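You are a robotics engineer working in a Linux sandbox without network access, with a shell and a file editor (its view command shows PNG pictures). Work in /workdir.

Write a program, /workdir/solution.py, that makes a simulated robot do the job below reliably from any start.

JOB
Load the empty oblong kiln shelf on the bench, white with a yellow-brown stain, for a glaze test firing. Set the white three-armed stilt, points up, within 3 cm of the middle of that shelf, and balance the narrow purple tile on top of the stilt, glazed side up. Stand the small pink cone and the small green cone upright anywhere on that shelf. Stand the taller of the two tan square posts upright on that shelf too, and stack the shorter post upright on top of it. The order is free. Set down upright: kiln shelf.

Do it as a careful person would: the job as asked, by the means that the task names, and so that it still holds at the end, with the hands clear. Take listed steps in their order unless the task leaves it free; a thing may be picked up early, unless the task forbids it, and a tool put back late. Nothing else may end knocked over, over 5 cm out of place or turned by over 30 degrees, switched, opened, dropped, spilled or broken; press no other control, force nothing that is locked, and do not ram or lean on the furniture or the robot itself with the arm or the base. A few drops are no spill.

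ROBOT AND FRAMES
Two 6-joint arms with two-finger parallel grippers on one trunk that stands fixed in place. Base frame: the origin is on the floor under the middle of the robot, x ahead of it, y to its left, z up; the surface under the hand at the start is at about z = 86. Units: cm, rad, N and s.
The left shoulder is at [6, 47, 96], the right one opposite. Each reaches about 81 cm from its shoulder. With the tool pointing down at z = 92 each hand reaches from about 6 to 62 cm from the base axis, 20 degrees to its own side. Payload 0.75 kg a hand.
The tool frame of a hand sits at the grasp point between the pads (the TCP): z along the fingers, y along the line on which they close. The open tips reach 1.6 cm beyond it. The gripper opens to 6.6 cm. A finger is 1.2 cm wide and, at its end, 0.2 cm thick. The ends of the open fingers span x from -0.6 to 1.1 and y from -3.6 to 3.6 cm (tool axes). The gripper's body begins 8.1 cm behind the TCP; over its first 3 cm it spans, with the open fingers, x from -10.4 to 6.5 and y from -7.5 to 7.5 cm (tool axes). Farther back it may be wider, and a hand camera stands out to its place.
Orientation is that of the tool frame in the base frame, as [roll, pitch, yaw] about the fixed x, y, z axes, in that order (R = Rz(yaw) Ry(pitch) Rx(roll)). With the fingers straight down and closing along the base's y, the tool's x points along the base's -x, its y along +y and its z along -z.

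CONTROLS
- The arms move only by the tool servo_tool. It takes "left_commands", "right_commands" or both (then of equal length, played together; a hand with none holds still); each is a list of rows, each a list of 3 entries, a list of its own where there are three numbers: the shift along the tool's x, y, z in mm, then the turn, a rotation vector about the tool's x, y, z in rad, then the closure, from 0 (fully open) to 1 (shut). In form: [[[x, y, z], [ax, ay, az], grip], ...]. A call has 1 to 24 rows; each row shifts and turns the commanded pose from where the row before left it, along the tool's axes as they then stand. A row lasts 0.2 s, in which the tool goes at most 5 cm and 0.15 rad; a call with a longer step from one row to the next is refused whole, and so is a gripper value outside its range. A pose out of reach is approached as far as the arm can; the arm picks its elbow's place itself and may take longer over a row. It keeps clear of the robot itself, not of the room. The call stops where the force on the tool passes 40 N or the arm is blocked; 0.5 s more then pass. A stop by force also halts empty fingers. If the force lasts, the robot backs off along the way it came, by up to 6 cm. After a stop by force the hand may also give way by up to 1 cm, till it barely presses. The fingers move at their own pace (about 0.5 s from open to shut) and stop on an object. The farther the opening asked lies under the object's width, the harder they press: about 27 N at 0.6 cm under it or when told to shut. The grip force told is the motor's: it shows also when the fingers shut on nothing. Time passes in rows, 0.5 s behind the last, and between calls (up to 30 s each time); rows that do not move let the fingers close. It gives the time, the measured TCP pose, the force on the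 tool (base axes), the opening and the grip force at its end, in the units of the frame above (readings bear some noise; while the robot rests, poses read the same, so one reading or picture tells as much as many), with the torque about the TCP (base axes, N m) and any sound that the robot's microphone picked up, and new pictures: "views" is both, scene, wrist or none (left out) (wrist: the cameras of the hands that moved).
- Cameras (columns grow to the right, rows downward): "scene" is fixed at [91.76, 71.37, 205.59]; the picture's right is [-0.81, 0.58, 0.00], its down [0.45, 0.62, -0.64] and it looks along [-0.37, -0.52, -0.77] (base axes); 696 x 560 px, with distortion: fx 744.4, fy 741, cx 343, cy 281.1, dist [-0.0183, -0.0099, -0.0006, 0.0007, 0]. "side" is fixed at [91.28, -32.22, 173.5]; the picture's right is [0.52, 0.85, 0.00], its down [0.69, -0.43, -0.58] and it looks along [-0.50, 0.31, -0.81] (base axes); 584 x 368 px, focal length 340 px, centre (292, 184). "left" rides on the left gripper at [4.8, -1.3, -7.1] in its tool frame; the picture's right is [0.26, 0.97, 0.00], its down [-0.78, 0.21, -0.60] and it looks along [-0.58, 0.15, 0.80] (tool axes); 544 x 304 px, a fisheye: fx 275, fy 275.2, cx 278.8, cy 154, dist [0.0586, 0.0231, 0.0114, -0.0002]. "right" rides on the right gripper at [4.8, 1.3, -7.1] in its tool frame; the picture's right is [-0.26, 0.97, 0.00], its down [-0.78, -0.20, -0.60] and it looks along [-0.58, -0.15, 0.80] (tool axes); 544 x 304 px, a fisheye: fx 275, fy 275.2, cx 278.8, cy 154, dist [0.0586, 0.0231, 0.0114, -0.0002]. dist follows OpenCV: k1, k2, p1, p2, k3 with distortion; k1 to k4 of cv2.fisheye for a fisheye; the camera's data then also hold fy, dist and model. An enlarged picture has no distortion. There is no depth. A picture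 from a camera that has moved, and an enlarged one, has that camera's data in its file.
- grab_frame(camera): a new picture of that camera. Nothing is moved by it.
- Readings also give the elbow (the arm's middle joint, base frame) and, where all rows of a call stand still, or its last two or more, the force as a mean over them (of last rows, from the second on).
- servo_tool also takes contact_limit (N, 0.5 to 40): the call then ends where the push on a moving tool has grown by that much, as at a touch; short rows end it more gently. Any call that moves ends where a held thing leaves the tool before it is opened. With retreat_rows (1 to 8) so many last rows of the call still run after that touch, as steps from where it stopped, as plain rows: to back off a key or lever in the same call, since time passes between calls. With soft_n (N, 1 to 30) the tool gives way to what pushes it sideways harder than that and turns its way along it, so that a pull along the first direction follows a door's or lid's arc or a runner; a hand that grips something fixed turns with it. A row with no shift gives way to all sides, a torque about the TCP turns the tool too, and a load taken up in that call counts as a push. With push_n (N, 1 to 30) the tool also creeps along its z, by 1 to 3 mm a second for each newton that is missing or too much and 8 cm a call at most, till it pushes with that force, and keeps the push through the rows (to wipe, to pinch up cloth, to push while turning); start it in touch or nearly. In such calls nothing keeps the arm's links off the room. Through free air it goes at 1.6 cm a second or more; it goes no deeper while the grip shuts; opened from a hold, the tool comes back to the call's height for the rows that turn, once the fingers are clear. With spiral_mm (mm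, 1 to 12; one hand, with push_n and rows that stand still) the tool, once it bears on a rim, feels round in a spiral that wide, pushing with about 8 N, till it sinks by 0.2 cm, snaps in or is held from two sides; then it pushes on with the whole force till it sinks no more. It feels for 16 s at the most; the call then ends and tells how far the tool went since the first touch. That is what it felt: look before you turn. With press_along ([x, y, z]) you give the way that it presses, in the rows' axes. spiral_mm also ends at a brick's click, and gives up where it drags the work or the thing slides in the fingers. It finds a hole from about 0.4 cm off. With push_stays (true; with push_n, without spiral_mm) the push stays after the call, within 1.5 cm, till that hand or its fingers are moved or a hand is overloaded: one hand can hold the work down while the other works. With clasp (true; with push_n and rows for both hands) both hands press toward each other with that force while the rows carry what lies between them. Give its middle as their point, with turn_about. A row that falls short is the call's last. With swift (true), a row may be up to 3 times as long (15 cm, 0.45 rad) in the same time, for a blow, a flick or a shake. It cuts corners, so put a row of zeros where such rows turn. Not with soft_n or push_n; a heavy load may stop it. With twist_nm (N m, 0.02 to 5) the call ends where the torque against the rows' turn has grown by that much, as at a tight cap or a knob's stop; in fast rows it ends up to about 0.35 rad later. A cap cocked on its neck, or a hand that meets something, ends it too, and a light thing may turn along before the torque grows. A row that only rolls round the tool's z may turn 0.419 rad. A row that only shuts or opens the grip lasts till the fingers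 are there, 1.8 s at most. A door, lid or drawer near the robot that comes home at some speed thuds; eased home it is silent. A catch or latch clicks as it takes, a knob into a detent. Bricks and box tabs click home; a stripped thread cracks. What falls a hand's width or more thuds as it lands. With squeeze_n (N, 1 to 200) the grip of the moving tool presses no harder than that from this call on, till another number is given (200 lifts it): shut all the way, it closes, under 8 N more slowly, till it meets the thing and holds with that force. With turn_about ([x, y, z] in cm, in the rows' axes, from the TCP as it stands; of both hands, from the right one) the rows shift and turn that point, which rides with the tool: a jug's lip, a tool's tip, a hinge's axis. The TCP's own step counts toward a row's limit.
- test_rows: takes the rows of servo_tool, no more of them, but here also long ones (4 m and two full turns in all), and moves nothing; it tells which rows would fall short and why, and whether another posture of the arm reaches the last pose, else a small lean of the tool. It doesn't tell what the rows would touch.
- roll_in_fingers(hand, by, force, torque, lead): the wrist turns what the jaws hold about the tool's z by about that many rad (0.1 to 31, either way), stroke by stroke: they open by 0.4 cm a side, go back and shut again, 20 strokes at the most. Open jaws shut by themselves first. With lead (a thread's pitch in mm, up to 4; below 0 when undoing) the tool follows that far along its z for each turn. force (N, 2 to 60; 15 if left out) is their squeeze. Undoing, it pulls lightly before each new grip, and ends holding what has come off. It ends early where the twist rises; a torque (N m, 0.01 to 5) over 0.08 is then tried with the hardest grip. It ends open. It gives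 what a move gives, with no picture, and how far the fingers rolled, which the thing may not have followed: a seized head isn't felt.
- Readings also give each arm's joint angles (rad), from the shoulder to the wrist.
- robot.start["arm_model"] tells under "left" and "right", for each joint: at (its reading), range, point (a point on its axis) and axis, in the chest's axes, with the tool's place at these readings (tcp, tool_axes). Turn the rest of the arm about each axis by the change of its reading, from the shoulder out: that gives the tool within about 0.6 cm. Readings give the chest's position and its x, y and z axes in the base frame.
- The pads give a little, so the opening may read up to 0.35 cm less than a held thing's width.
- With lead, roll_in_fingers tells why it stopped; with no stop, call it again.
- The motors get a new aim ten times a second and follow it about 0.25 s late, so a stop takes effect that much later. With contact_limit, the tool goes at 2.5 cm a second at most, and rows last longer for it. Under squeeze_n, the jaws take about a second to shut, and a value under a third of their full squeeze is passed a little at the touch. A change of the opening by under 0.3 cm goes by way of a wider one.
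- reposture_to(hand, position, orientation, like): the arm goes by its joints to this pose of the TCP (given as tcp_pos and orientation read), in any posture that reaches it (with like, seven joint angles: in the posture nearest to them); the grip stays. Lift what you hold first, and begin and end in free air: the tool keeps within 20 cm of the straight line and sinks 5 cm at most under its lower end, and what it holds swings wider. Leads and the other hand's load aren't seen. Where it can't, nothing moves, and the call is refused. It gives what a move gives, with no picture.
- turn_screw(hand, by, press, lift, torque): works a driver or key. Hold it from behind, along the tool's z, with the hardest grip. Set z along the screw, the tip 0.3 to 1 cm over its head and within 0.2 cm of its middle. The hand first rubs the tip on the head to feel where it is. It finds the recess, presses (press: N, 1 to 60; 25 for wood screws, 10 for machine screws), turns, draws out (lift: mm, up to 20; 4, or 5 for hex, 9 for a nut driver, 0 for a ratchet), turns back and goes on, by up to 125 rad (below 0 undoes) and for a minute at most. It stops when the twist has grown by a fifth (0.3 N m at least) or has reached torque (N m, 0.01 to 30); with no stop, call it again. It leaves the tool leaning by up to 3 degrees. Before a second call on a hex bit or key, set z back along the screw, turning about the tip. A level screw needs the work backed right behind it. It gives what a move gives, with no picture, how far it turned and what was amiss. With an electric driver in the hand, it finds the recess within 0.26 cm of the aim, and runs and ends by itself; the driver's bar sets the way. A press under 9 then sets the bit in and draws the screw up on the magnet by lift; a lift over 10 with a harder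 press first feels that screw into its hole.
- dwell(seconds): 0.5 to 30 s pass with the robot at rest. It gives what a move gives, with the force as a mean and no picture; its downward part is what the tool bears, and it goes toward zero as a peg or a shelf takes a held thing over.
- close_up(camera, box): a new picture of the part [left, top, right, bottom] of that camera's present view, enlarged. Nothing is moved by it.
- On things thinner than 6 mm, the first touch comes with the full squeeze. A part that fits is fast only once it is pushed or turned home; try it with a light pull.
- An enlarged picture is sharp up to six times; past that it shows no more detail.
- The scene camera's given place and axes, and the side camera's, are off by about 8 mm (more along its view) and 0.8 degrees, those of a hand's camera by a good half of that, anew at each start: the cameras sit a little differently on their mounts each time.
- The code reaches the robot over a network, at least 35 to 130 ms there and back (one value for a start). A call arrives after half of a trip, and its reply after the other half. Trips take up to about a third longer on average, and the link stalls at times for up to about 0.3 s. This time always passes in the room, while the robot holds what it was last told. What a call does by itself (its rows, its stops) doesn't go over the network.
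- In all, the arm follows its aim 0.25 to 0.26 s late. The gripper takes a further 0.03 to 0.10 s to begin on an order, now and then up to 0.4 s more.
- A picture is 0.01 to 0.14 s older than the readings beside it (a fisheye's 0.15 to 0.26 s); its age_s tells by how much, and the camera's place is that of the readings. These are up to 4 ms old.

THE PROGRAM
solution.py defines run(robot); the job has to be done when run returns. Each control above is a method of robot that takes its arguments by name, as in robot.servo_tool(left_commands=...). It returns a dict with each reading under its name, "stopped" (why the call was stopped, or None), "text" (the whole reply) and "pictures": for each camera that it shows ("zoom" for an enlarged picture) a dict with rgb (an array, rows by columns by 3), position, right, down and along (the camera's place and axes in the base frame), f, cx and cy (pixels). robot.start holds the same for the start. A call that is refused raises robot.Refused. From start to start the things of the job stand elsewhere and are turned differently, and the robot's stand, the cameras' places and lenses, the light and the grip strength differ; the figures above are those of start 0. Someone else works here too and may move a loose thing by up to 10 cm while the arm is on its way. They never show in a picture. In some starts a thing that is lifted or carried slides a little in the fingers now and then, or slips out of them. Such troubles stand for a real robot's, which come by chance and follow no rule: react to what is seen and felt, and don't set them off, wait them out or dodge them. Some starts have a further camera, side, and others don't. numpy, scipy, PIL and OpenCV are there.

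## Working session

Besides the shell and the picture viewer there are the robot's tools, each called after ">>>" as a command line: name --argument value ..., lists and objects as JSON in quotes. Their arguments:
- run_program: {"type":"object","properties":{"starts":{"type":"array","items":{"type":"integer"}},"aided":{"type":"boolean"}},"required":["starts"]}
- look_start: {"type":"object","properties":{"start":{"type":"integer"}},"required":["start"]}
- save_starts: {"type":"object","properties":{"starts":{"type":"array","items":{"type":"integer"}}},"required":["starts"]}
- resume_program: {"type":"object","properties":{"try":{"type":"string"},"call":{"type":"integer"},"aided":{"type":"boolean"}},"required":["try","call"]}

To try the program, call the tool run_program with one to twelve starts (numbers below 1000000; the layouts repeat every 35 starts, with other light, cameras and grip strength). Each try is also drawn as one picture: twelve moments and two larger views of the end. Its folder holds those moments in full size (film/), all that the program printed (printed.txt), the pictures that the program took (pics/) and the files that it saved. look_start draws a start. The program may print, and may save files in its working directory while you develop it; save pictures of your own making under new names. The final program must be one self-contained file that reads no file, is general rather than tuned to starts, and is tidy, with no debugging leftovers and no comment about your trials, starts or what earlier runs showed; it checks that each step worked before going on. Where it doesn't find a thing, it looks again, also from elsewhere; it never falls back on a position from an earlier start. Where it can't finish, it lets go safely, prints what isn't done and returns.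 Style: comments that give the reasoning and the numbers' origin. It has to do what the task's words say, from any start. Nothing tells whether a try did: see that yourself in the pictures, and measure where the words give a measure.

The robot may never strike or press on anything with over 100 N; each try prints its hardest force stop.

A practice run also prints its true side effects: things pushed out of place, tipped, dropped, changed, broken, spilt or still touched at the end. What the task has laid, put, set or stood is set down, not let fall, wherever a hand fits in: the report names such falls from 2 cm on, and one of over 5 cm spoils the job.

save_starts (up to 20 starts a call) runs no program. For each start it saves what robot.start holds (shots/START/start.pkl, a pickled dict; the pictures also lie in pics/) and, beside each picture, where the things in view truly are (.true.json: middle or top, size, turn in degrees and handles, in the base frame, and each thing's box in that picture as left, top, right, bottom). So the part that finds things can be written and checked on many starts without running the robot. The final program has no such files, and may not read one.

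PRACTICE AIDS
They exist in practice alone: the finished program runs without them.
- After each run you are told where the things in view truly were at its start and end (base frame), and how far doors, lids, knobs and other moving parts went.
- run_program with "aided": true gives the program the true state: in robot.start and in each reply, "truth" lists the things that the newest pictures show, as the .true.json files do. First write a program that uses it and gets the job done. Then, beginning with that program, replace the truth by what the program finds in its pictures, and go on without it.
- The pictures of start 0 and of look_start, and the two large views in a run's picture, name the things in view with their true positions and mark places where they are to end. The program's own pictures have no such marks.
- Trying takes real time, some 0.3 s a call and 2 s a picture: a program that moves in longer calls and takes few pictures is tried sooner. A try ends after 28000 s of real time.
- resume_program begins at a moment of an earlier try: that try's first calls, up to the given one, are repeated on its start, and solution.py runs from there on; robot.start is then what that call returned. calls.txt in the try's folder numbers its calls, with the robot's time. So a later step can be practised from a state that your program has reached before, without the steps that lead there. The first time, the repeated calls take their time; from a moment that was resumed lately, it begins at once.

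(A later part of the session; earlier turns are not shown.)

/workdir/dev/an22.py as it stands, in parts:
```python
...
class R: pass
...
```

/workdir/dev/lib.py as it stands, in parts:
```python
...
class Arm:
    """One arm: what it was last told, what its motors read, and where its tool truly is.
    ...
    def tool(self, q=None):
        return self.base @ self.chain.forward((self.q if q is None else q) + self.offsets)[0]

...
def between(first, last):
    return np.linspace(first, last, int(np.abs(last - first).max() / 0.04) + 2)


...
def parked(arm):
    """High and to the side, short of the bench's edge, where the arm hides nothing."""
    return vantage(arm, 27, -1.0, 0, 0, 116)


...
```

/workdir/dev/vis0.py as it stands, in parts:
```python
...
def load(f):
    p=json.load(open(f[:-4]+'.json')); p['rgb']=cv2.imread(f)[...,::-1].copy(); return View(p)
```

>>> run_program --starts '[5884,5921,5958,5995,6032,6069,6106,6143,6180,6217,6254,6291]'

```text
start 5884: the program ran to its end; ended at 435 s after 302 calls; force stops 1, the hardest at 40 N; side effects: none; picture: runs/035_start5884/film.png
truly, at the start (base frame, cm): kiln stilt middle [31.7, 9.7, 87.2], turned -24.0 degrees; half kiln shelf top [57.0, 9.9, 88.2], turned -90.0 degrees; liner tile middle [38.9, 1.3, 86.5], turned -93.0 degrees; firing cone middle [34.2, 1.5, 87.1], turned 61.0 degrees; guard cone middle [38.6, -16.6, 87.1], turned -147.0 degrees; kiln post middle [39.5, 22.9, 91.1], turned 152.0 degrees; short kiln post middle [28.7, 39.5, 88.5], turned -33.0 degrees; firing cone tip middle [34.3, 1.5, 89.5], turned to 0.0 degrees (shut 0.0, open 95.0); guard cone tip middle [38.6, -16.6, 89.5], turned to 0.0 degrees (shut 0.0, open 95.0); half kiln shelf middle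 [57.0, 9.9, 87.1], turned -90.0 degrees
truly, at the end (base frame, cm): kiln stilt middle [57.2, 9.3, 89.4], turned -74.0 degrees; half kiln shelf top [57.0, 9.9, 88.2], turned -90.0 degrees; liner tile middle [57.1, 10.0, 89.9], turned -45.0 degrees; firing cone middle [50.1, -9.3, 89.3], turned 45.0 degrees; guard cone middle [62.3, -9.2, 89.3], turned -59.0 degrees; kiln post middle [50.0, 29.0, 93.3], turned 151.0 degrees; short kiln post middle [49.9, 29.0, 100.9], turned -29.0 degrees
truly, parts that move: firing cone tip turns from 0 (shut) to 95 (open) degrees: 0 at the start, 0 to 0 on the way, 0 at the end; guard cone tip turns from 0 (shut) to 95 (open) degrees: 0 at the start, 0 to 0 on the way, 0 at the end
Looking again, as stopped in row 6 (right hand): the force on the tool passed its limit at 40 N (the readings are from after the stop); the commanded pose is now the measured one.
The shelf is loaded.

start 5921: the program ran to its end; ended at 524 s after 322 calls; force stops 0; side effects: none; picture: runs/035_start5921/film.png
truly, at the start (base frame, cm): kiln stilt middle [34.8, 16.5, 87.2], turned -118.0 degrees; half kiln shelf top [70.8, 11.4, 88.2], turned -108.0 degrees; liner tile middle [32.5, 3.7, 86.5], turned -27.0 degrees; firing cone middle [26.3, -6.1, 87.1], turned 173.0 degrees; guard cone middle [42.3, -24.7, 87.1], turned -150.0 degrees; kiln post middle [38.4, 24.6, 91.1], turned -82.0 degrees; short kiln post middle [31.9, 37.6, 88.5], turned 137.0 degrees; firing cone tip middle [26.2, -6.1, 89.5], turned to 0.0 degrees (shut 0.0, open 95.0); guard cone tip middle [42.3, -24.8, 89.5], turned to 0.0 degrees (shut 0.0, open 95.0)
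truly, at the end (base frame, cm): kiln stilt middle [69.5, 11.6, 89.4], turned 164.0 degrees; half kiln shelf top [70.8, 11.4, 88.2], turned -108.0 degrees; liner tile middle [70.6, 11.8, 89.9], turned -46.0 degrees; firing cone middle [56.0, -5.6, 89.3], turned 29.0 degrees; guard cone middle [64.3, -8.4, 89.3], turned -44.0 degrees; kiln post middle [68.1, 30.8, 93.3], turned -15.0 degrees; short kiln post middle [68.3, 30.8, 100.9], turned -105.0 degrees
truly, parts that move: firing cone tip turns from 0 (shut) to 95 (open) degrees: 0 at the start, 0 to 0 on the way, 0 at the end; guard cone tip turns from 0 (shut) to 95 (open) degrees: 0 at the start, 0 to 0 on the way, 0 at the end; kitchen scale tare button slides from 0 (shut) to 2 (open) mm: -0 at the start, -0 to -0 on the way, -0 at the end
Looking again, as the pink cone has slipped out.
The shelf is loaded.

start 5958: the program ran to its end; ended at 458 s after 296 calls; force stops 0; side effects: none; picture: runs/035_start5958/film.png
truly, at the start (base frame, cm): kiln stilt middle [34.7, 9.2, 87.2], turned 1.0 degrees; half kiln shelf top [58.9, 14.0, 88.2], turned -90.0 degrees; liner tile middle [30.1, -3.7, 86.5], turned 78.0 degrees; firing cone middle [29.9, -17.1, 87.1], turned -26.0 degrees; guard cone middle [34.9, -28.9, 87.1], turned -170.0 degrees; kiln post middle [40.6, 26.2, 91.1], turned -55.0 degrees; short kiln post middle [30.3, 35.4, 88.5], turned -14.0 degrees; firing cone tip middle [30.0, -17.2, 89.5], turned to 0.0 degrees (shut 0.0, open 95.0); guard cone tip middle [34.8, -28.9, 89.5], turned to 0.0 degrees (shut 0.0, open 95.0); half kiln shelf middle [58.9, 14.0, 87.1], turned -90.0 degrees
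truly, at the end (base frame, cm): kiln stilt middle [59.4, 13.9, 89.4], turned 14.0 degrees; half kiln shelf top [58.9, 14.0, 88.2], turned -90.0 degrees; liner tile middle [58.6, 13.2, 89.9], turned 164.0 degrees; firing cone middle [52.0, -5.1, 89.3], turned 44.0 degrees; guard cone middle [60.8, -7.0, 89.3], turned -31.0 degrees; kiln post middle [51.9, 31.5, 93.3], turned -15.0 degrees; short kiln post middle [51.9, 31.4, 100.9], turned -16.0 degrees
truly, parts that move: firing cone tip turns from 0 (shut) to 95 (open) degrees: 0 at the start, 0 to 0 on the way, 0 at the end; guard cone tip turns from 0 (shut) to 95 (open) degrees: 0 at the start, 0 to 0 on the way, 0 at the end
The shelf is loaded.

start 5995: the program ran to its end; ended at 454 s after 293 calls; force stops 0; side effects: none; picture: runs/035_start5995/film.png
truly, at the start (base frame, cm): kiln stilt middle [29.4, 20.1, 87.2], turned 80.0 degrees; half kiln shelf top [63.2, 14.9, 88.2], turned 85.0 degrees; liner tile middle [34.4, 0.3, 86.5], turned -134.0 degrees; firing cone middle [24.4, -6.6, 87.1], turned 113.0 degrees; guard cone middle [30.5, -25.1, 87.1], turned 146.0 degrees; kiln post middle [41.7, 23.6, 91.1], turned -12.0 degrees; short kiln post middle [31.5, 40.9, 88.5], turned 15.0 degrees; firing cone tip middle [24.3, -6.5, 89.5], turned to 0.0 degrees (shut 0.0, open 95.0); guard cone tip middle [30.5, -25.1, 89.5], turned to 0.0 degrees (shut 0.0, open 95.0); half kiln shelf middle [63.2, 14.9, 87.1], turned 85.0 degrees
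truly, at the end (base frame, cm): kiln stilt middle [63.7, 15.0, 89.4], turned 15.0 degrees; half kiln shelf top [63.2, 14.9, 88.2], turned 85.0 degrees; liner tile middle [63.0, 14.4, 89.9], turned -15.0 degrees; firing cone middle [57.6, 32.9, 89.3], turned 164.0 degrees; guard cone middle [52.9, -5.4, 89.3], turned -135.0 degrees; kiln post middle [66.6, 35.6, 93.3], turned -15.0 degrees; short kiln post middle [66.4, 35.4, 100.9], turned -9.0 degrees
truly, parts that move: firing cone tip turns from 0 (shut) to 95 (open) degrees: 0 at the start, 0 to 0 on the way, 0 at the end; guard cone tip turns from 0 (shut) to 95 (open) degrees: 0 at the start, 0 to 0 on the way, 0 at the end
The shelf is loaded.

start 6032: the program ran to its end; ended at 428 s after 288 calls; force stops 0; side effects: none; picture: runs/035_start6032/film.png
truly, at the start (base frame, cm): kiln stilt middle [30.4, -6.0, 87.2], turned 75.0 degrees; half kiln shelf top [60.4, -12.2, 88.2], turned 86.0 degrees; liner tile middle [28.7, -16.8, 86.5], turned -161.0 degrees; firing cone middle [26.2, -26.9, 87.1], turned -93.0 degrees; guard cone middle [35.0, -23.4, 87.1], turned -3.0 degrees; kiln post middle [40.9, -3.3, 91.1], turned -123.0 degrees; short kiln post middle [26.9, 20.4, 88.5], turned -160.0 degrees; firing cone tip middle [26.2, -27.0, 89.5], turned to 0.0 degrees (shut 0.0, open 95.0); guard cone tip middle [35.1, -23.4, 89.5], turned to 0.0 degrees (shut 0.0, open 95.0); half kiln shelf middle [60.4, -12.2, 87.1], turned 86.0 degrees
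truly, at the end (base frame, cm): kiln stilt middle [60.6, -11.6, 89.4], turned 76.0 degrees; half kiln shelf top [60.4, -12.2, 88.2], turned 86.0 degrees; liner tile middle [60.8, -12.5, 89.9], turned -134.0 degrees; firing cone middle [52.1, -29.1, 89.3], turned -165.0 degrees; guard cone middle [64.3, -31.7, 89.3], turned 1.0 degrees; kiln post middle [53.3, 9.4, 93.3], turned -134.0 degrees; short kiln post middle [53.1, 9.6, 100.9], turned 135.0 degrees
truly, parts that move: firing cone tip turns from 0 (shut) to 95 (open) degrees: 0 at the start, 0 to 0 on the way, 0 at the end; guard cone tip turns from 0 (shut) to 95 (open) degrees: 0 at the start, 0 to 0 on the way, 0 at the end
The shelf is loaded.

start 6069: the program ran to its end; ended at 447 s after 281 calls; force stops 0; side effects: none; picture: runs/035_start6069/film.png
truly, at the start (base frame, cm): kiln stilt middle [32.0, 21.0, 87.2], turned 36.0 degrees; half kiln shelf top [55.2, 1.6, 88.2], turned -91.0 degrees; liner tile middle [36.6, 2.8, 86.5], turned 98.0 degrees; firing cone middle [29.6, -7.0, 87.1], turned -85.0 degrees; guard cone middle [34.2, -26.8, 87.1], turned -28.0 degrees; kiln post middle [26.5, 32.8, 91.1], turned -84.0 degrees; short kiln post middle [35.6, 34.5, 88.5], turned -148.0 degrees; firing cone tip middle [29.6, -7.1, 89.5], turned to 0.0 degrees (shut 0.0, open 95.0); guard cone tip middle [34.3, -26.9, 89.5], turned to 0.0 degrees (shut 0.0, open 95.0); half kiln shelf middle [55.2, 1.6, 87.1], turned -91.0 degrees
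truly, at the end (base frame, cm): kiln stilt middle [54.6, 1.7, 89.4], turned -120.0 degrees; half kiln shelf top [55.2, 1.6, 88.2], turned -91.0 degrees; liner tile middle [54.7, 1.7, 89.9], turned 151.0 degrees; firing cone middle [48.0, -15.6, 89.3], turned -150.0 degrees; guard cone middle [60.1, -17.6, 89.3], turned 30.0 degrees; kiln post middle [48.6, 20.9, 93.3], turned -121.0 degrees; short kiln post middle [48.6, 20.9, 100.9], turned -121.0 degrees
truly, parts that move: firing cone tip turns from 0 (shut) to 95 (open) degrees: 0 at the start, 0 to 0 on the way, 0 at the end; guard cone tip turns from 0 (shut) to 95 (open) degrees: 0 at the start, 0 to 0 on the way, 0 at the end
The shelf is loaded.

start 6106: the program ran to its end; ended at 476 s after 305 calls; force stops 0; side effects: none; picture: runs/035_start6106/film.png
truly, at the start (base frame, cm): kiln stilt middle [38.9, -12.2, 87.2], turned -60.0 degrees; half kiln shelf top [71.5, -17.1, 88.2], turned -57.0 degrees; liner tile middle [35.7, -20.9, 86.5], turned -13.0 degrees; firing cone middle [41.6, -29.2, 87.1], turned 74.0 degrees; guard cone middle [37.2, -42.3, 87.1], turned 44.0 degrees; kiln post middle [42.5, -0.3, 91.1], turned -4.0 degrees; short kiln post middle [35.2, 22.3, 88.5], turned 67.0 degrees; firing cone tip middle [41.6, -29.1, 89.5], turned to 0.0 degrees (shut 0.0, open 95.0); guard cone tip middle [37.3, -42.2, 89.5], turned to 0.0 degrees (shut 0.0, open 95.0)
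truly, at the end (base frame, cm): kiln stilt middle [71.2, -18.1, 89.4], turned -59.0 degrees; half kiln shelf top [71.5, -17.1, 88.2], turned -57.0 degrees; liner tile middle [71.3, -18.1, 89.9], turned 30.0 degrees; firing cone middle [57.3, -7.6, 89.3], turned -134.0 degrees; guard cone middle [72.6, -34.9, 89.3], turned 16.0 degrees; kiln post middle [52.7, -4.1, 93.3], turned -44.0 degrees; short kiln post middle [52.6, -3.9, 100.9], turned -44.0 degrees
truly, parts that move: firing cone tip turns from 0 (shut) to 95 (open) degrees: 0 at the start, 0 to 0 on the way, 0 at the end; guard cone tip turns from 0 (shut) to 95 (open) degrees: 0 at the start, 0 to 0 on the way, 0 at the end
Looking again, as the tile is not where it was.
The shelf is loaded.

start 6143: the program ran to its end; ended at 432 s after 289 calls; force stops 0; side effects: none; picture: runs/035_start6143/film.png
truly, at the start (base frame, cm): kiln stilt middle [35.6, 15.0, 87.2], turned 151.0 degrees; half kiln shelf top [59.2, 14.4, 88.2], turned -102.0 degrees; liner tile middle [33.8, -1.4, 86.5], turned -48.0 degrees; firing cone middle [29.4, -11.3, 87.1], turned -110.0 degrees; guard cone middle [46.4, -22.7, 87.1], turned -80.0 degrees; kiln post middle [31.5, 24.1, 91.1], turned 68.0 degrees; short kiln post middle [33.0, 32.4, 88.5], turned -134.0 degrees; firing cone tip middle [29.4, -11.4, 89.5], turned to 0.0 degrees (shut 0.0, open 95.0); guard cone tip middle [46.4, -22.8, 89.5], turned to 0.0 degrees (shut 0.0, open 95.0); half kiln shelf middle [59.2, 14.4, 87.1], turned -102.0 degrees
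truly, at the end (base frame, cm): kiln stilt middle [59.9, 14.9, 89.4], turned 45.0 degrees; half kiln shelf top [59.2, 14.4, 88.2], turned -102.0 degrees; liner tile middle [60.0, 14.9, 89.9], turned -45.0 degrees; firing cone middle [46.3, -4.2, 89.3], turned -136.0 degrees; guard cone middle [58.6, -4.9, 89.3], turned 30.0 degrees; kiln post middle [56.3, 33.0, 93.3], turned 74.0 degrees; short kiln post middle [56.3, 33.0, 100.9], turned -106.0 degrees
truly, parts that move: firing cone tip turns from 0 (shut) to 95 (open) degrees: 0 at the start, 0 to 0 on the way, 0 at the end; guard cone tip turns from 0 (shut) to 95 (open) degrees: 0 at the start, 0 to 0 on the way, 0 at the end
The shelf is loaded.

start 6180: the program ran to its end; ended at 462 s after 308 calls; force stops 0; side effects: none; picture: runs/035_start6180/film.png
truly, at the start (base frame, cm): kiln stilt middle [37.1, -18.8, 87.2], turned 151.0 degrees; half kiln shelf top [67.9, -23.0, 88.2], turned 108.0 degrees; liner tile middle [37.3, -34.4, 86.5], turned 126.0 degrees; firing cone middle [27.0, -35.9, 87.1], turned -35.0 degrees; guard cone middle [35.1, -54.1, 87.1], turned -107.0 degrees; kiln post middle [27.2, -9.2, 91.1], turned 67.0 degrees; short kiln post middle [43.4, 12.1, 88.5], turned -84.0 degrees; guard cone tip middle [35.1, -54.2, 89.5], turned to 0.0 degrees (shut 0.0, open 95.0); firing cone tip middle [27.1, -35.9, 89.5], turned to 0.0 degrees (shut 0.0, open 95.0); square tile middle [57.0, 47.0, 86.5], turned -96.0 degrees; kitchen scale tare button middle [54.4, 59.5, 87.9], slid to -0.0 (shut 0.0, open 0.2); kitchen scale middle [63.0, 65.0, 86.9], turned -90.0 degrees; sponge middle [71.0, 45.0, 87.6]
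truly, at the end (base frame, cm): kiln stilt middle [68.1, -22.5, 89.4], turned 90.0 degrees; half kiln shelf top [67.9, -23.0, 88.2], turned 108.0 degrees; liner tile middle [68.1, -22.6, 89.9], turned -1.0 degrees; firing cone middle [66.9, -41.9, 89.3], turned 0.0 degrees; guard cone middle [56.4, -10.2, 89.3], turned -149.0 degrees; kiln post middle [71.8, -34.6, 93.3], turned 91.0 degrees; short kiln post middle [71.9, -34.6, 100.9], turned -179.0 degrees
truly, parts that move: guard cone tip turns from 0 (shut) to 95 (open) degrees: 0 at the start, 0 to 0 on the way, 0 at the end; firing cone tip turns from 0 (shut) to 95 (open) degrees: 0 at the start, 0 to 0 on the way, 0 at the end; kitchen scale tare button slides from 0 (shut) to 2 (open) mm: -0 at the start, -0 to -0 on the way, -0 at the end; second kiln isolator lever turns from -40 (shut) to 40 (open) degrees: 40 at the start, 40 to 40 on the way, 40 at the end
Looking again, as the tile is not where it was.
The shelf is loaded.

start 6217: the program ran to its end; ended at 444 s after 299 calls; force stops 0; side effects: none; picture: runs/035_start6217/film.png
truly, at the start (base frame, cm): kiln stilt middle [32.3, -2.0, 87.2], turned 87.0 degrees; half kiln shelf top [63.3, 13.5, 88.2], turned -100.0 degrees; liner tile middle [39.7, -6.5, 86.5], turned -102.0 degrees; firing cone middle [28.6, -9.4, 87.1], turned 176.0 degrees; guard cone middle [31.3, -19.8, 87.1], turned -74.0 degrees; kiln post middle [28.2, 11.5, 91.1], turned -84.0 degrees; short kiln post middle [37.3, 32.6, 88.5], turned -125.0 degrees; firing cone tip middle [28.5, -9.4, 89.5], turned to 0.0 degrees (shut 0.0, open 95.0); guard cone tip middle [31.3, -19.9, 89.5], turned to 0.0 degrees (shut 0.0, open 95.0);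 half kiln shelf middle [63.3, 13.5, 87.1], turned -100.0 degrees
truly, at the end (base frame, cm): kiln stilt middle [63.1, 14.2, 89.4], turned 105.0 degrees; half kiln shelf top [63.3, 13.5, 88.2], turned -100.0 degrees; liner tile middle [62.9, 13.4, 89.9], turned -45.0 degrees; firing cone middle [53.1, -4.1, 89.3], turned -135.0 degrees; guard cone middle [64.9, -7.9, 89.3], turned 44.0 degrees; kiln post middle [59.7, 33.5, 93.3], turned -15.0 degrees; short kiln post middle [59.7, 33.6, 100.9], turned -105.0 degrees
truly, parts that move: firing cone tip turns from 0 (shut) to 95 (open) degrees: 0 at the start, 0 to 0 on the way, 0 at the end; guard cone tip turns from 0 (shut) to 95 (open) degrees: 0 at the start, 0 to 0 on the way, 0 at the end
The shelf is loaded.

start 6254: the program ran to its end; ended at 507 s after 318 calls; force stops 0; side effects: none; picture: runs/035_start6254/film.png
truly, at the start (base frame, cm): kiln stilt middle [28.4, 6.5, 87.2], turned 73.0 degrees; half kiln shelf top [60.6, 10.9, 88.2], turned 100.0 degrees; liner tile middle [34.9, -8.5, 86.5], turned -177.0 degrees; firing cone middle [29.6, -2.2, 87.1], turned -74.0 degrees; guard cone middle [25.1, -28.0, 87.1], turned 85.0 degrees; kiln post middle [25.1, 22.9, 91.1], turned 176.0 degrees; short kiln post middle [34.5, 40.0, 88.5], turned -93.0 degrees; firing cone tip middle [29.6, -2.3, 89.5], turned to 0.0 degrees (shut 0.0, open 95.0); guard cone tip middle [25.1, -27.9, 89.5], turned to 0.0 degrees (shut 0.0, open 95.0); half kiln shelf middle [60.6, 10.9, 87.1], turned 100.0 degrees
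truly, at the end (base frame, cm): kiln stilt middle [60.2, 11.3, 89.4], turned 150.0 degrees; half kiln shelf top [60.6, 10.9, 88.2], turned 100.0 degrees; liner tile middle [61.4, 11.0, 89.9], turned 119.0 degrees; firing cone middle [50.9, 27.0, 89.3], turned -29.0 degrees; guard cone middle [55.6, -11.2, 89.3], turned 30.0 degrees; kiln post middle [59.3, 30.3, 93.3], turned -105.0 degrees; short kiln post middle [59.4, 30.4, 100.9], turned -104.0 degrees
truly, parts that move: firing cone tip turns from 0 (shut) to 95 (open) degrees: 0 at the start, 0 to 0 on the way, 0 at the end; guard cone tip turns from 0 (shut) to 95 (open) degrees: 0 at the start, 0 to 0 on the way, 0 at the end
Looking again, as the stilt is not where it was.
Looking again, as the tile has shifted in the fingers.
The shelf is loaded.

start 6291: the program ran to its end; ended at 445 s after 288 calls; force stops 0; side effects: none; picture: runs/035_start6291/film.png
truly, at the start (base frame, cm): kiln stilt middle [26.7, -4.5, 87.2], turned -26.0 degrees; half kiln shelf top [57.2, -6.3, 88.2], turned -77.0 degrees; liner tile middle [36.1, -12.9, 86.5], turned 87.0 degrees; firing cone middle [27.9, -19.2, 87.1], turned 29.0 degrees; guard cone middle [32.8, -35.2, 87.1], turned 15.0 degrees; kiln post middle [33.8, 9.0, 91.1], turned 15.0 degrees; short kiln post middle [31.7, 26.9, 88.5], turned -56.0 degrees; firing cone tip middle [27.9, -19.1, 89.5], turned to 0.0 degrees (shut 0.0, open 95.0); guard cone tip middle [32.9, -35.2, 89.5], turned to 0.0 degrees (shut 0.0, open 95.0); half kiln shelf middle [57.2, -6.3, 87.1], turned -77.0 degrees
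truly, at the end (base frame, cm): kiln stilt middle [57.1, -6.7, 89.4], turned -15.0 degrees; half kiln shelf top [57.2, -6.3, 88.2], turned -77.0 degrees; liner tile middle [56.5, -6.0, 89.9], turned 15.0 degrees; firing cone middle [54.5, -25.0, 89.3], turned 30.0 degrees; guard cone middle [68.3, -23.4, 89.3], turned -58.0 degrees; kiln post middle [45.9, 10.7, 93.3], turned 45.0 degrees; short kiln post middle [45.7, 10.8, 100.9], turned -41.0 degrees; kitchen scale tare button middle [54.4, 69.5, 87.9], slid to -0.0 (shut 0.0, open 0.2)
truly, parts that move: firing cone tip turns from 0 (shut) to 95 (open) degrees: 0 at the start, 0 to 0 on the way, 0 at the end; guard cone tip turns from 0 (shut) to 95 (open) degrees: 0 at the start, 0 to 0 on the way, 0 at the end; kitchen scale tare button slides from 0 (shut) to 2 (open) mm: -0 at the start, -0 to -0 on the way, -0 at the end
The shelf is loaded.
```

```bash
cd /workdir; cp solution.py keep/solution_035.py; ls runs/035_start5884 runs/035_start5884/film; grep -n -i -B6 -A6 "stop" runs/035_start5884/calls.txt | cut -c1-220 | head -40; cat runs/035_start5884/printed.txt
```

```text
runs/035_start5884:
calls.txt
film
film.png
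pics
printed.txt
solution.py

runs/035_start5884/film:
00_0s.png
01_21s.png
02_51s.png
03_83s.png
04_110s.png
05_134s.png
06_170s.png
07_202s.png
08_254s.png
09_321s.png
10_389s.png
11_435s.png
Looking again, as stopped in row 6 (right hand): the force on the tool passed its limit at 40 N (the readings are from after the stop); the commanded pose is now the measured one.
The shelf is loaded.
```

View /workdir/runs/035_start5884/film.png

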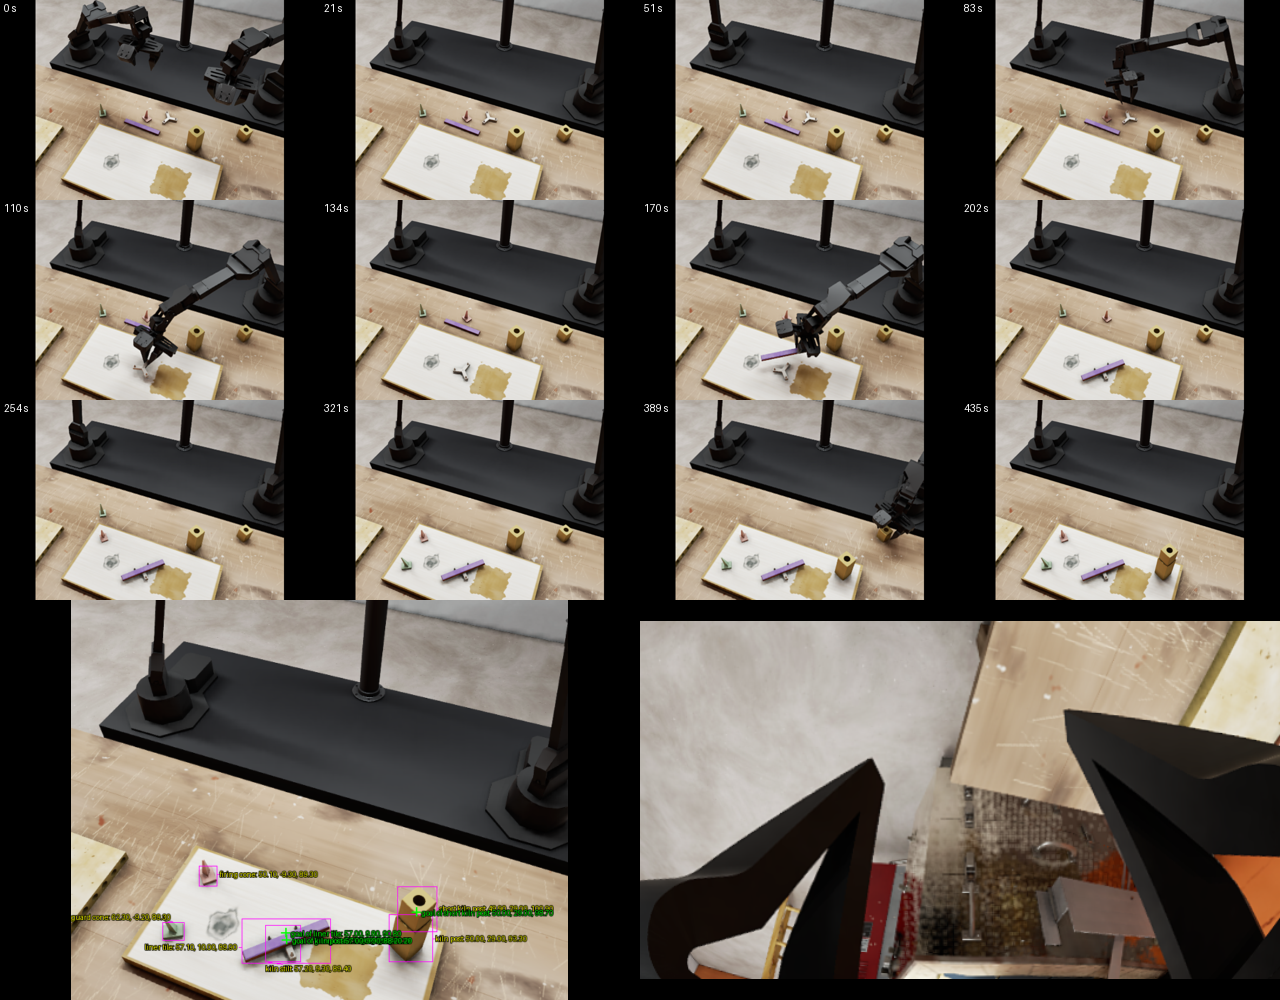

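```bash
cd /workdir; grep -n "reposture" runs/035_start5884/calls.txt | cut -c1-160; n=$(grep -n "reposture" runs/035_start5884/calls.txt | tail -1 | cut -d: -f1); sed -n "$((n-14)),$((n+3))p" runs/035_start5884/calls.txt | cut -c1-260; ls runs/035_start5884/pics | tr '\n' ' ' | cut -c1-2500
```

```text
1:1 0.8 s reposture_to
4:4 8.3 s reposture_to
6:6 10.8 s reposture_to
000_left.json 000_left.png 000_right.json 000_right.png 000_scene.json 000_scene.png 000_side.json 000_side.png 013_scene.json 013_scene.png 014_zoom.json 014_zoom.png 015_zoom.json 015_zoom.png 016_zoom.json 016_zoom.png 017_zoom.json 017_zoom.png 018_zoom.json 018_zoom.png 019_zoom.json 019_zoom.png 020_zoom.json 020_zoom.png 021_zoom.json 021_zoom.png 022_zoom.json 022_zoom.png 027_zoom.json 027_zoom.png 031_zoom.json 031_zoom.png 034_zoom.json 034_zoom.png 042_zoom.json 042_zoom.png 046_zoom.json 046_zoom.png 049_zoom.json 049_zoom.png 054_scene.json 054_scene.png 055_zoom.json 055_zoom.png 063_zoom.json 063_zoom.png 069_zoom.json 069_zoom.png 075_zoom.json 075_zoom.png 076_zoom.json 076_zoom.png 079_zoom.json 079_zoom.png 080_zoom.json 080_zoom.png 084_zoom.json 084_zoom.png 085_zoom.json 085_zoom.png 089_zoom.json 089_zoom.png 090_zoom.json 090_zoom.png 101_zoom.json 101_zoom.png 106_scene.json 106_scene.png 113_zoom.json 113_zoom.png 116_zoom.json 116_zoom.png 123_zoom.json 123_zoom.png 124_zoom.json 124_zoom.png 128_zoom.json 128_zoom.png 129_zoom.json 129_zoom.png 132_zoom.json 132_zoom.png 133_zoom.json 133_zoom.png 136_zoom.json 136_zoom.png 137_zoom.json 137_zoom.png 141_zoom.json 141_zoom.png 142_zoom.json 142_zoom.png 145_zoom.json 145_zoom.png 146_zoom.json 146_zoom.png 152_zoom.json 152_zoom.png 153_zoom.json 153_zoom.png 163_zoom.json 163_zoom.png 167_scene.json 167_scene.png 173_zoom.json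 173_zoom.png 176_zoom.json 176_zoom.png 181_zoom.json 181_zoom.png 183_zoom.json 183_zoom.png 186_zoom.json 186_zoom.png 187_zoom.json 187_zoom.png 190_zoom.json 190_zoom.png 191_zoom.json 191_zoom.png 194_zoom.json 194_zoom.png 195_zoom.json 195_zoom.png 203_zoom.json 203_zoom.png 208_scene.json 208_scene.png 214_zoom.json 214_zoom.png 218_zoom.json 218_zoom.png 224_zoom.json 224_zoom.png 225_zoom.json 225_zoom.png 228_zoom.json 228_zoom.png 229_zoom.json 229_zoom.png 233_zoom.json 233_zoom.png 234_zoom.json 234_zoom.png 237_zoom.json 237_zoom.png 238_zoom.json 238_zoom.png 241_zoom.json 241_zoom.png 242_zoom.json 242_zoom.png 251_zoom.json 251_zoom.png 255_scene.json 255_scene.png 260_zoom.json 260_zoom.png 263_zoom.json 263_zoom.png 272_zoom.json 272_zoom.png 273_zoom.json 273_zoom.png 276_zoom.json 276_zoom.png 277_zoom.json 277_zoom.png 280_zoom.json 280_zoom.png 281_zoom.json 281_zoom.png 288_zoom.json 288_zoom.png 291_scene.json 291_scene.png 295_zoom.json 295_zoom.png 299_zoom.json 299_zoom.png 309_zoom.json 309_zoom.png 310_zoom.json 310_zoom.pnsed: invalid option -- '8'
Usage: sed [OPTION]... {script-only-if-no-other-script} [input-file]...

  -n, --quiet, --silent
                 suppress automatic printing of pattern space
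      --debug
                 annotate program execution
  -e script, --expression=script
                 add the script to the commands to be executed
  -f script-file, --file=script-file
                 add the contents of script-file to the commands to be executed
  --follow-symlinks
                 follow symlinks when processing in place
  -i[SUFFIX], --in-place[=SUFFIX]
                 edit files in place (makes backup if SUFFIX supplied)
  -l N, --line-length=N
                 specify the desired line-wrap length for the 'l' command
  --posix
                 disable all GNU extensions.
  -E, -r, --regexp-extended
                 use extended regular expressions in the script
                 (for portability use POSIX -E).
  -s, --separate
                 consider files as separate rather than as a single,
                 continuous long stream.
      --sandbox
                 operate in sandbox mode (disable e/r/w commands).
  -u, --unbuffered
                 load minimal amounts of data from the input files and flush
                 the output buffers more often
  -z, --null-data
                 separate lines by NUL characters
      --help     display this help and exit
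      --version  output version information and exit

If no -e, --expression, -f, or --file option is given, then the first
non-option argument is taken as the sed script to interpret.  All
remaining arguments are names of input files; if no input files are
specified, then the standard input is read.

GNU sed home page: <https://www.gnu.org/software/sed/>.
General help using GNU software: <https://www.gnu.org/gethelp/>.
```

```bash
cd /workdir; head -14 runs/035_start5884/calls.txt; python - <<'E'
import json,cv2,numpy as np
for n in ('000_right','000_left'):
    d=json.load(open('runs/035_start5884/pics/%s.json'%n)); print(n,d.get('position'))
a=[cv2.imread('runs/035_start5884/pics/000_%s.png'%n) for n in ('scene','side')]
h=max(i.shape[0] for i in a); cv2.imwrite('dev/v.png',np.hstack([np.pad(i,((0,h-i.shape[0]),(0,0),(0,0))) for i in a]))
E
grep -l "CALL [0-9] " runs/0[123]*/log.txt; grep -h "CALL" runs/0[23]*/log.txt | cut -c1-140 | head -20
```

```text
1 0.8 s reposture_to
2 3.0 s servo_tool
3 7.5 s servo_tool
4 8.3 s reposture_to
5 10.1 s servo_tool
6 10.8 s reposture_to
7 14.0 s servo_tool
8 17.4 s servo_tool
9 20.6 s servo_tool
10 20.6 s grab_frame
11 20.7 s close_up
12 20.8 s close_up
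13 20.9 s close_up
14 21.0 s close_up
000_right [24.16, -0.93, 116.72]
000_left [29.1, 27.81, 116.56]
 235.8   CALL 113 servo_tool stopped in row 14 (right hand): the held thing left the tool; the commanded pose is now the measured one | stop
 285.2   CALL 141 servo_tool stopped in row 15 (right hand): the held thing left the tool; the commanded pose is now the measured one | stop
 264.2   CALL 133 servo_tool stopped in row 11 (left hand): the held thing left the tool; the commanded pose is now the measured one | stopp
 375.1   CALL 193 servo_tool stopped in row 15 (left hand): the held thing left the tool; the commanded pose is now the measured one | stopp
 684.8   CALL 354 servo_tool stopped in row 1 (right hand): the force on the tool passed its limit at 40 N (the readings are from after the 
 128.7   CALL 60 servo_tool stopped in row 8 (left hand): the held thing left the tool; the commanded pose is now the measured one | stopped
 317.7   CALL 158 servo_tool stopped in row 15 (right hand): the held thing left the tool; the commanded pose is now the measured one | stop
 366.9   CALL 191 servo_tool stopped in row 13 (right hand): the force on the tool passed its limit at 40 N (the readings are from after the
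 190.4   CALL 132 servo_tool stopped in row 1 (right hand): the force on the tool passed its limit at 40 N (the readings are from after the 
```

View /workdir/dev/v.png

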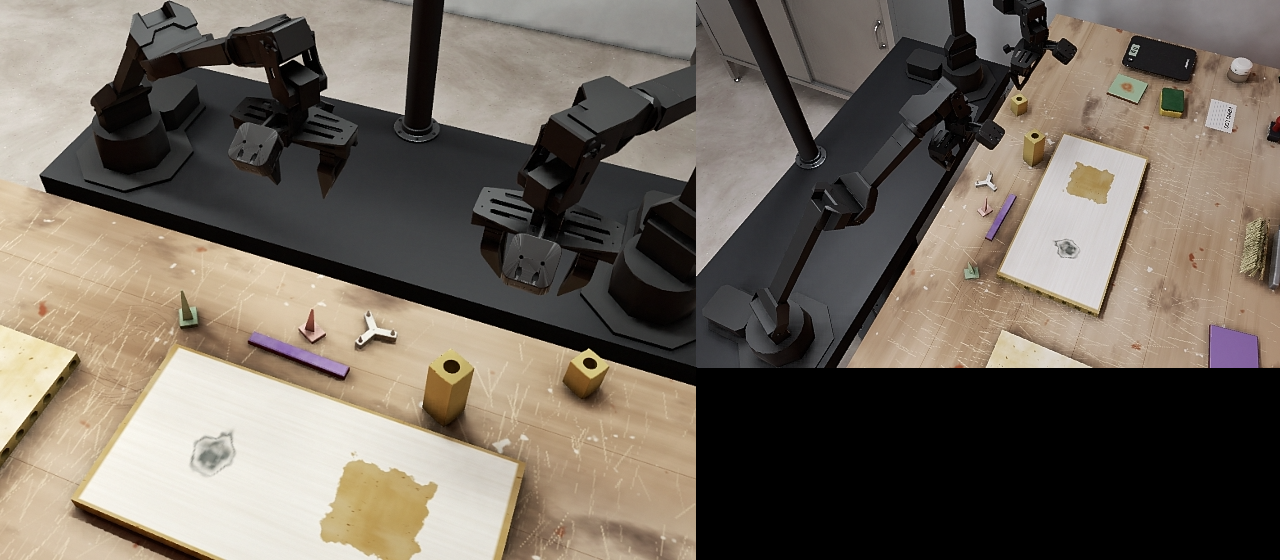

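>>> save_starts --starts '[5884]'

```text
shots/5884: start.pkl, pics/000_scene.true.json, pics/000_right.true.json, pics/000_left.true.json, pics/000_side.true.json
```

```bash
cd /workdir/dev; cat > an70.py <<'E'
from an22 import *
for s in [5884]+list(range(35)):
    d=pickle.load(open(f'/workdir/shots/{s}/start.pkl','rb')); r=R(); r.start=d
    arms=[Arm(r,h) for h in ('left','right')]
    if s==5884:
        a=arms[1]; print(a.q,a.reading[:3,3],d['right_force'],a.chain.shoulder)
        path=between(a.q,np.r_[a.q[0],parked(a)[1:]]); print(a.tool(path)[::3,:3,3])
    print(s,' '.join('%.2f'%a.q[2] for a in arms),end=' | ')
E
OMP_NUM_THREADS=1 timeout 100 python an70.py
```

```text
[ 1.1   0.75  0.27 -0.    2.13  1.1 ] [ 28.95  -2.24 109.53] [-1.3, -1.4, -0.4] [  6.   -47.    95.98]
[[ 28.95  -2.24 109.53]
 [ 28.28  -3.55 111.27]
 [ 27.5   -5.07 112.81]
 [ 26.62  -6.77 114.14]
 [ 25.67  -8.64 115.23]
 [ 24.63 -10.65 116.08]
 [ 23.53 -12.79 116.67]
 [ 22.38 -15.04 116.99]
 [ 21.19 -17.36 117.03]
 [ 19.97 -19.75 116.78]
 [ 18.73 -22.16 116.24]]
5884 1.55 0.27 | 0 1.35 0.81 | 1 1.30 0.32 | 2 1.36 1.34 | 3 1.31 1.22 | 4 1.47 0.96 | 5 1.40 1.02 | 6 1.40 0.67 | 7 1.55 1.61 | 8 1.48 0.64 | 9 0.63 1.47 | 10 1.34 0.83 | 11 0.92 1.41 | 12 0.65 1.44 | 13 1.58 1.58 | 14 1.31 1.00 | 15 1.43 0.87 | 16 0.73 1.43 | 17 1.27 0.95 | 18 1.29 0.84 | 19 1.70 1.58 | 20 1.39 1.53 | 21 1.51 1.58 | 22 1.17 1.15 | 23 0.23 1.44 | 24 1.36 0.74 | 25 1.55 1.47 | 26 1.09 1.37 | 27 0.97 1.43 | 28 1.39 1.52 | 29 1.25 1.03 | 30 1.30 0.99 | 31 1.56 1.59 | 32 1.60 0.70 | 33 1.20 1.13 | 34 1.43 1.19 | 
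```

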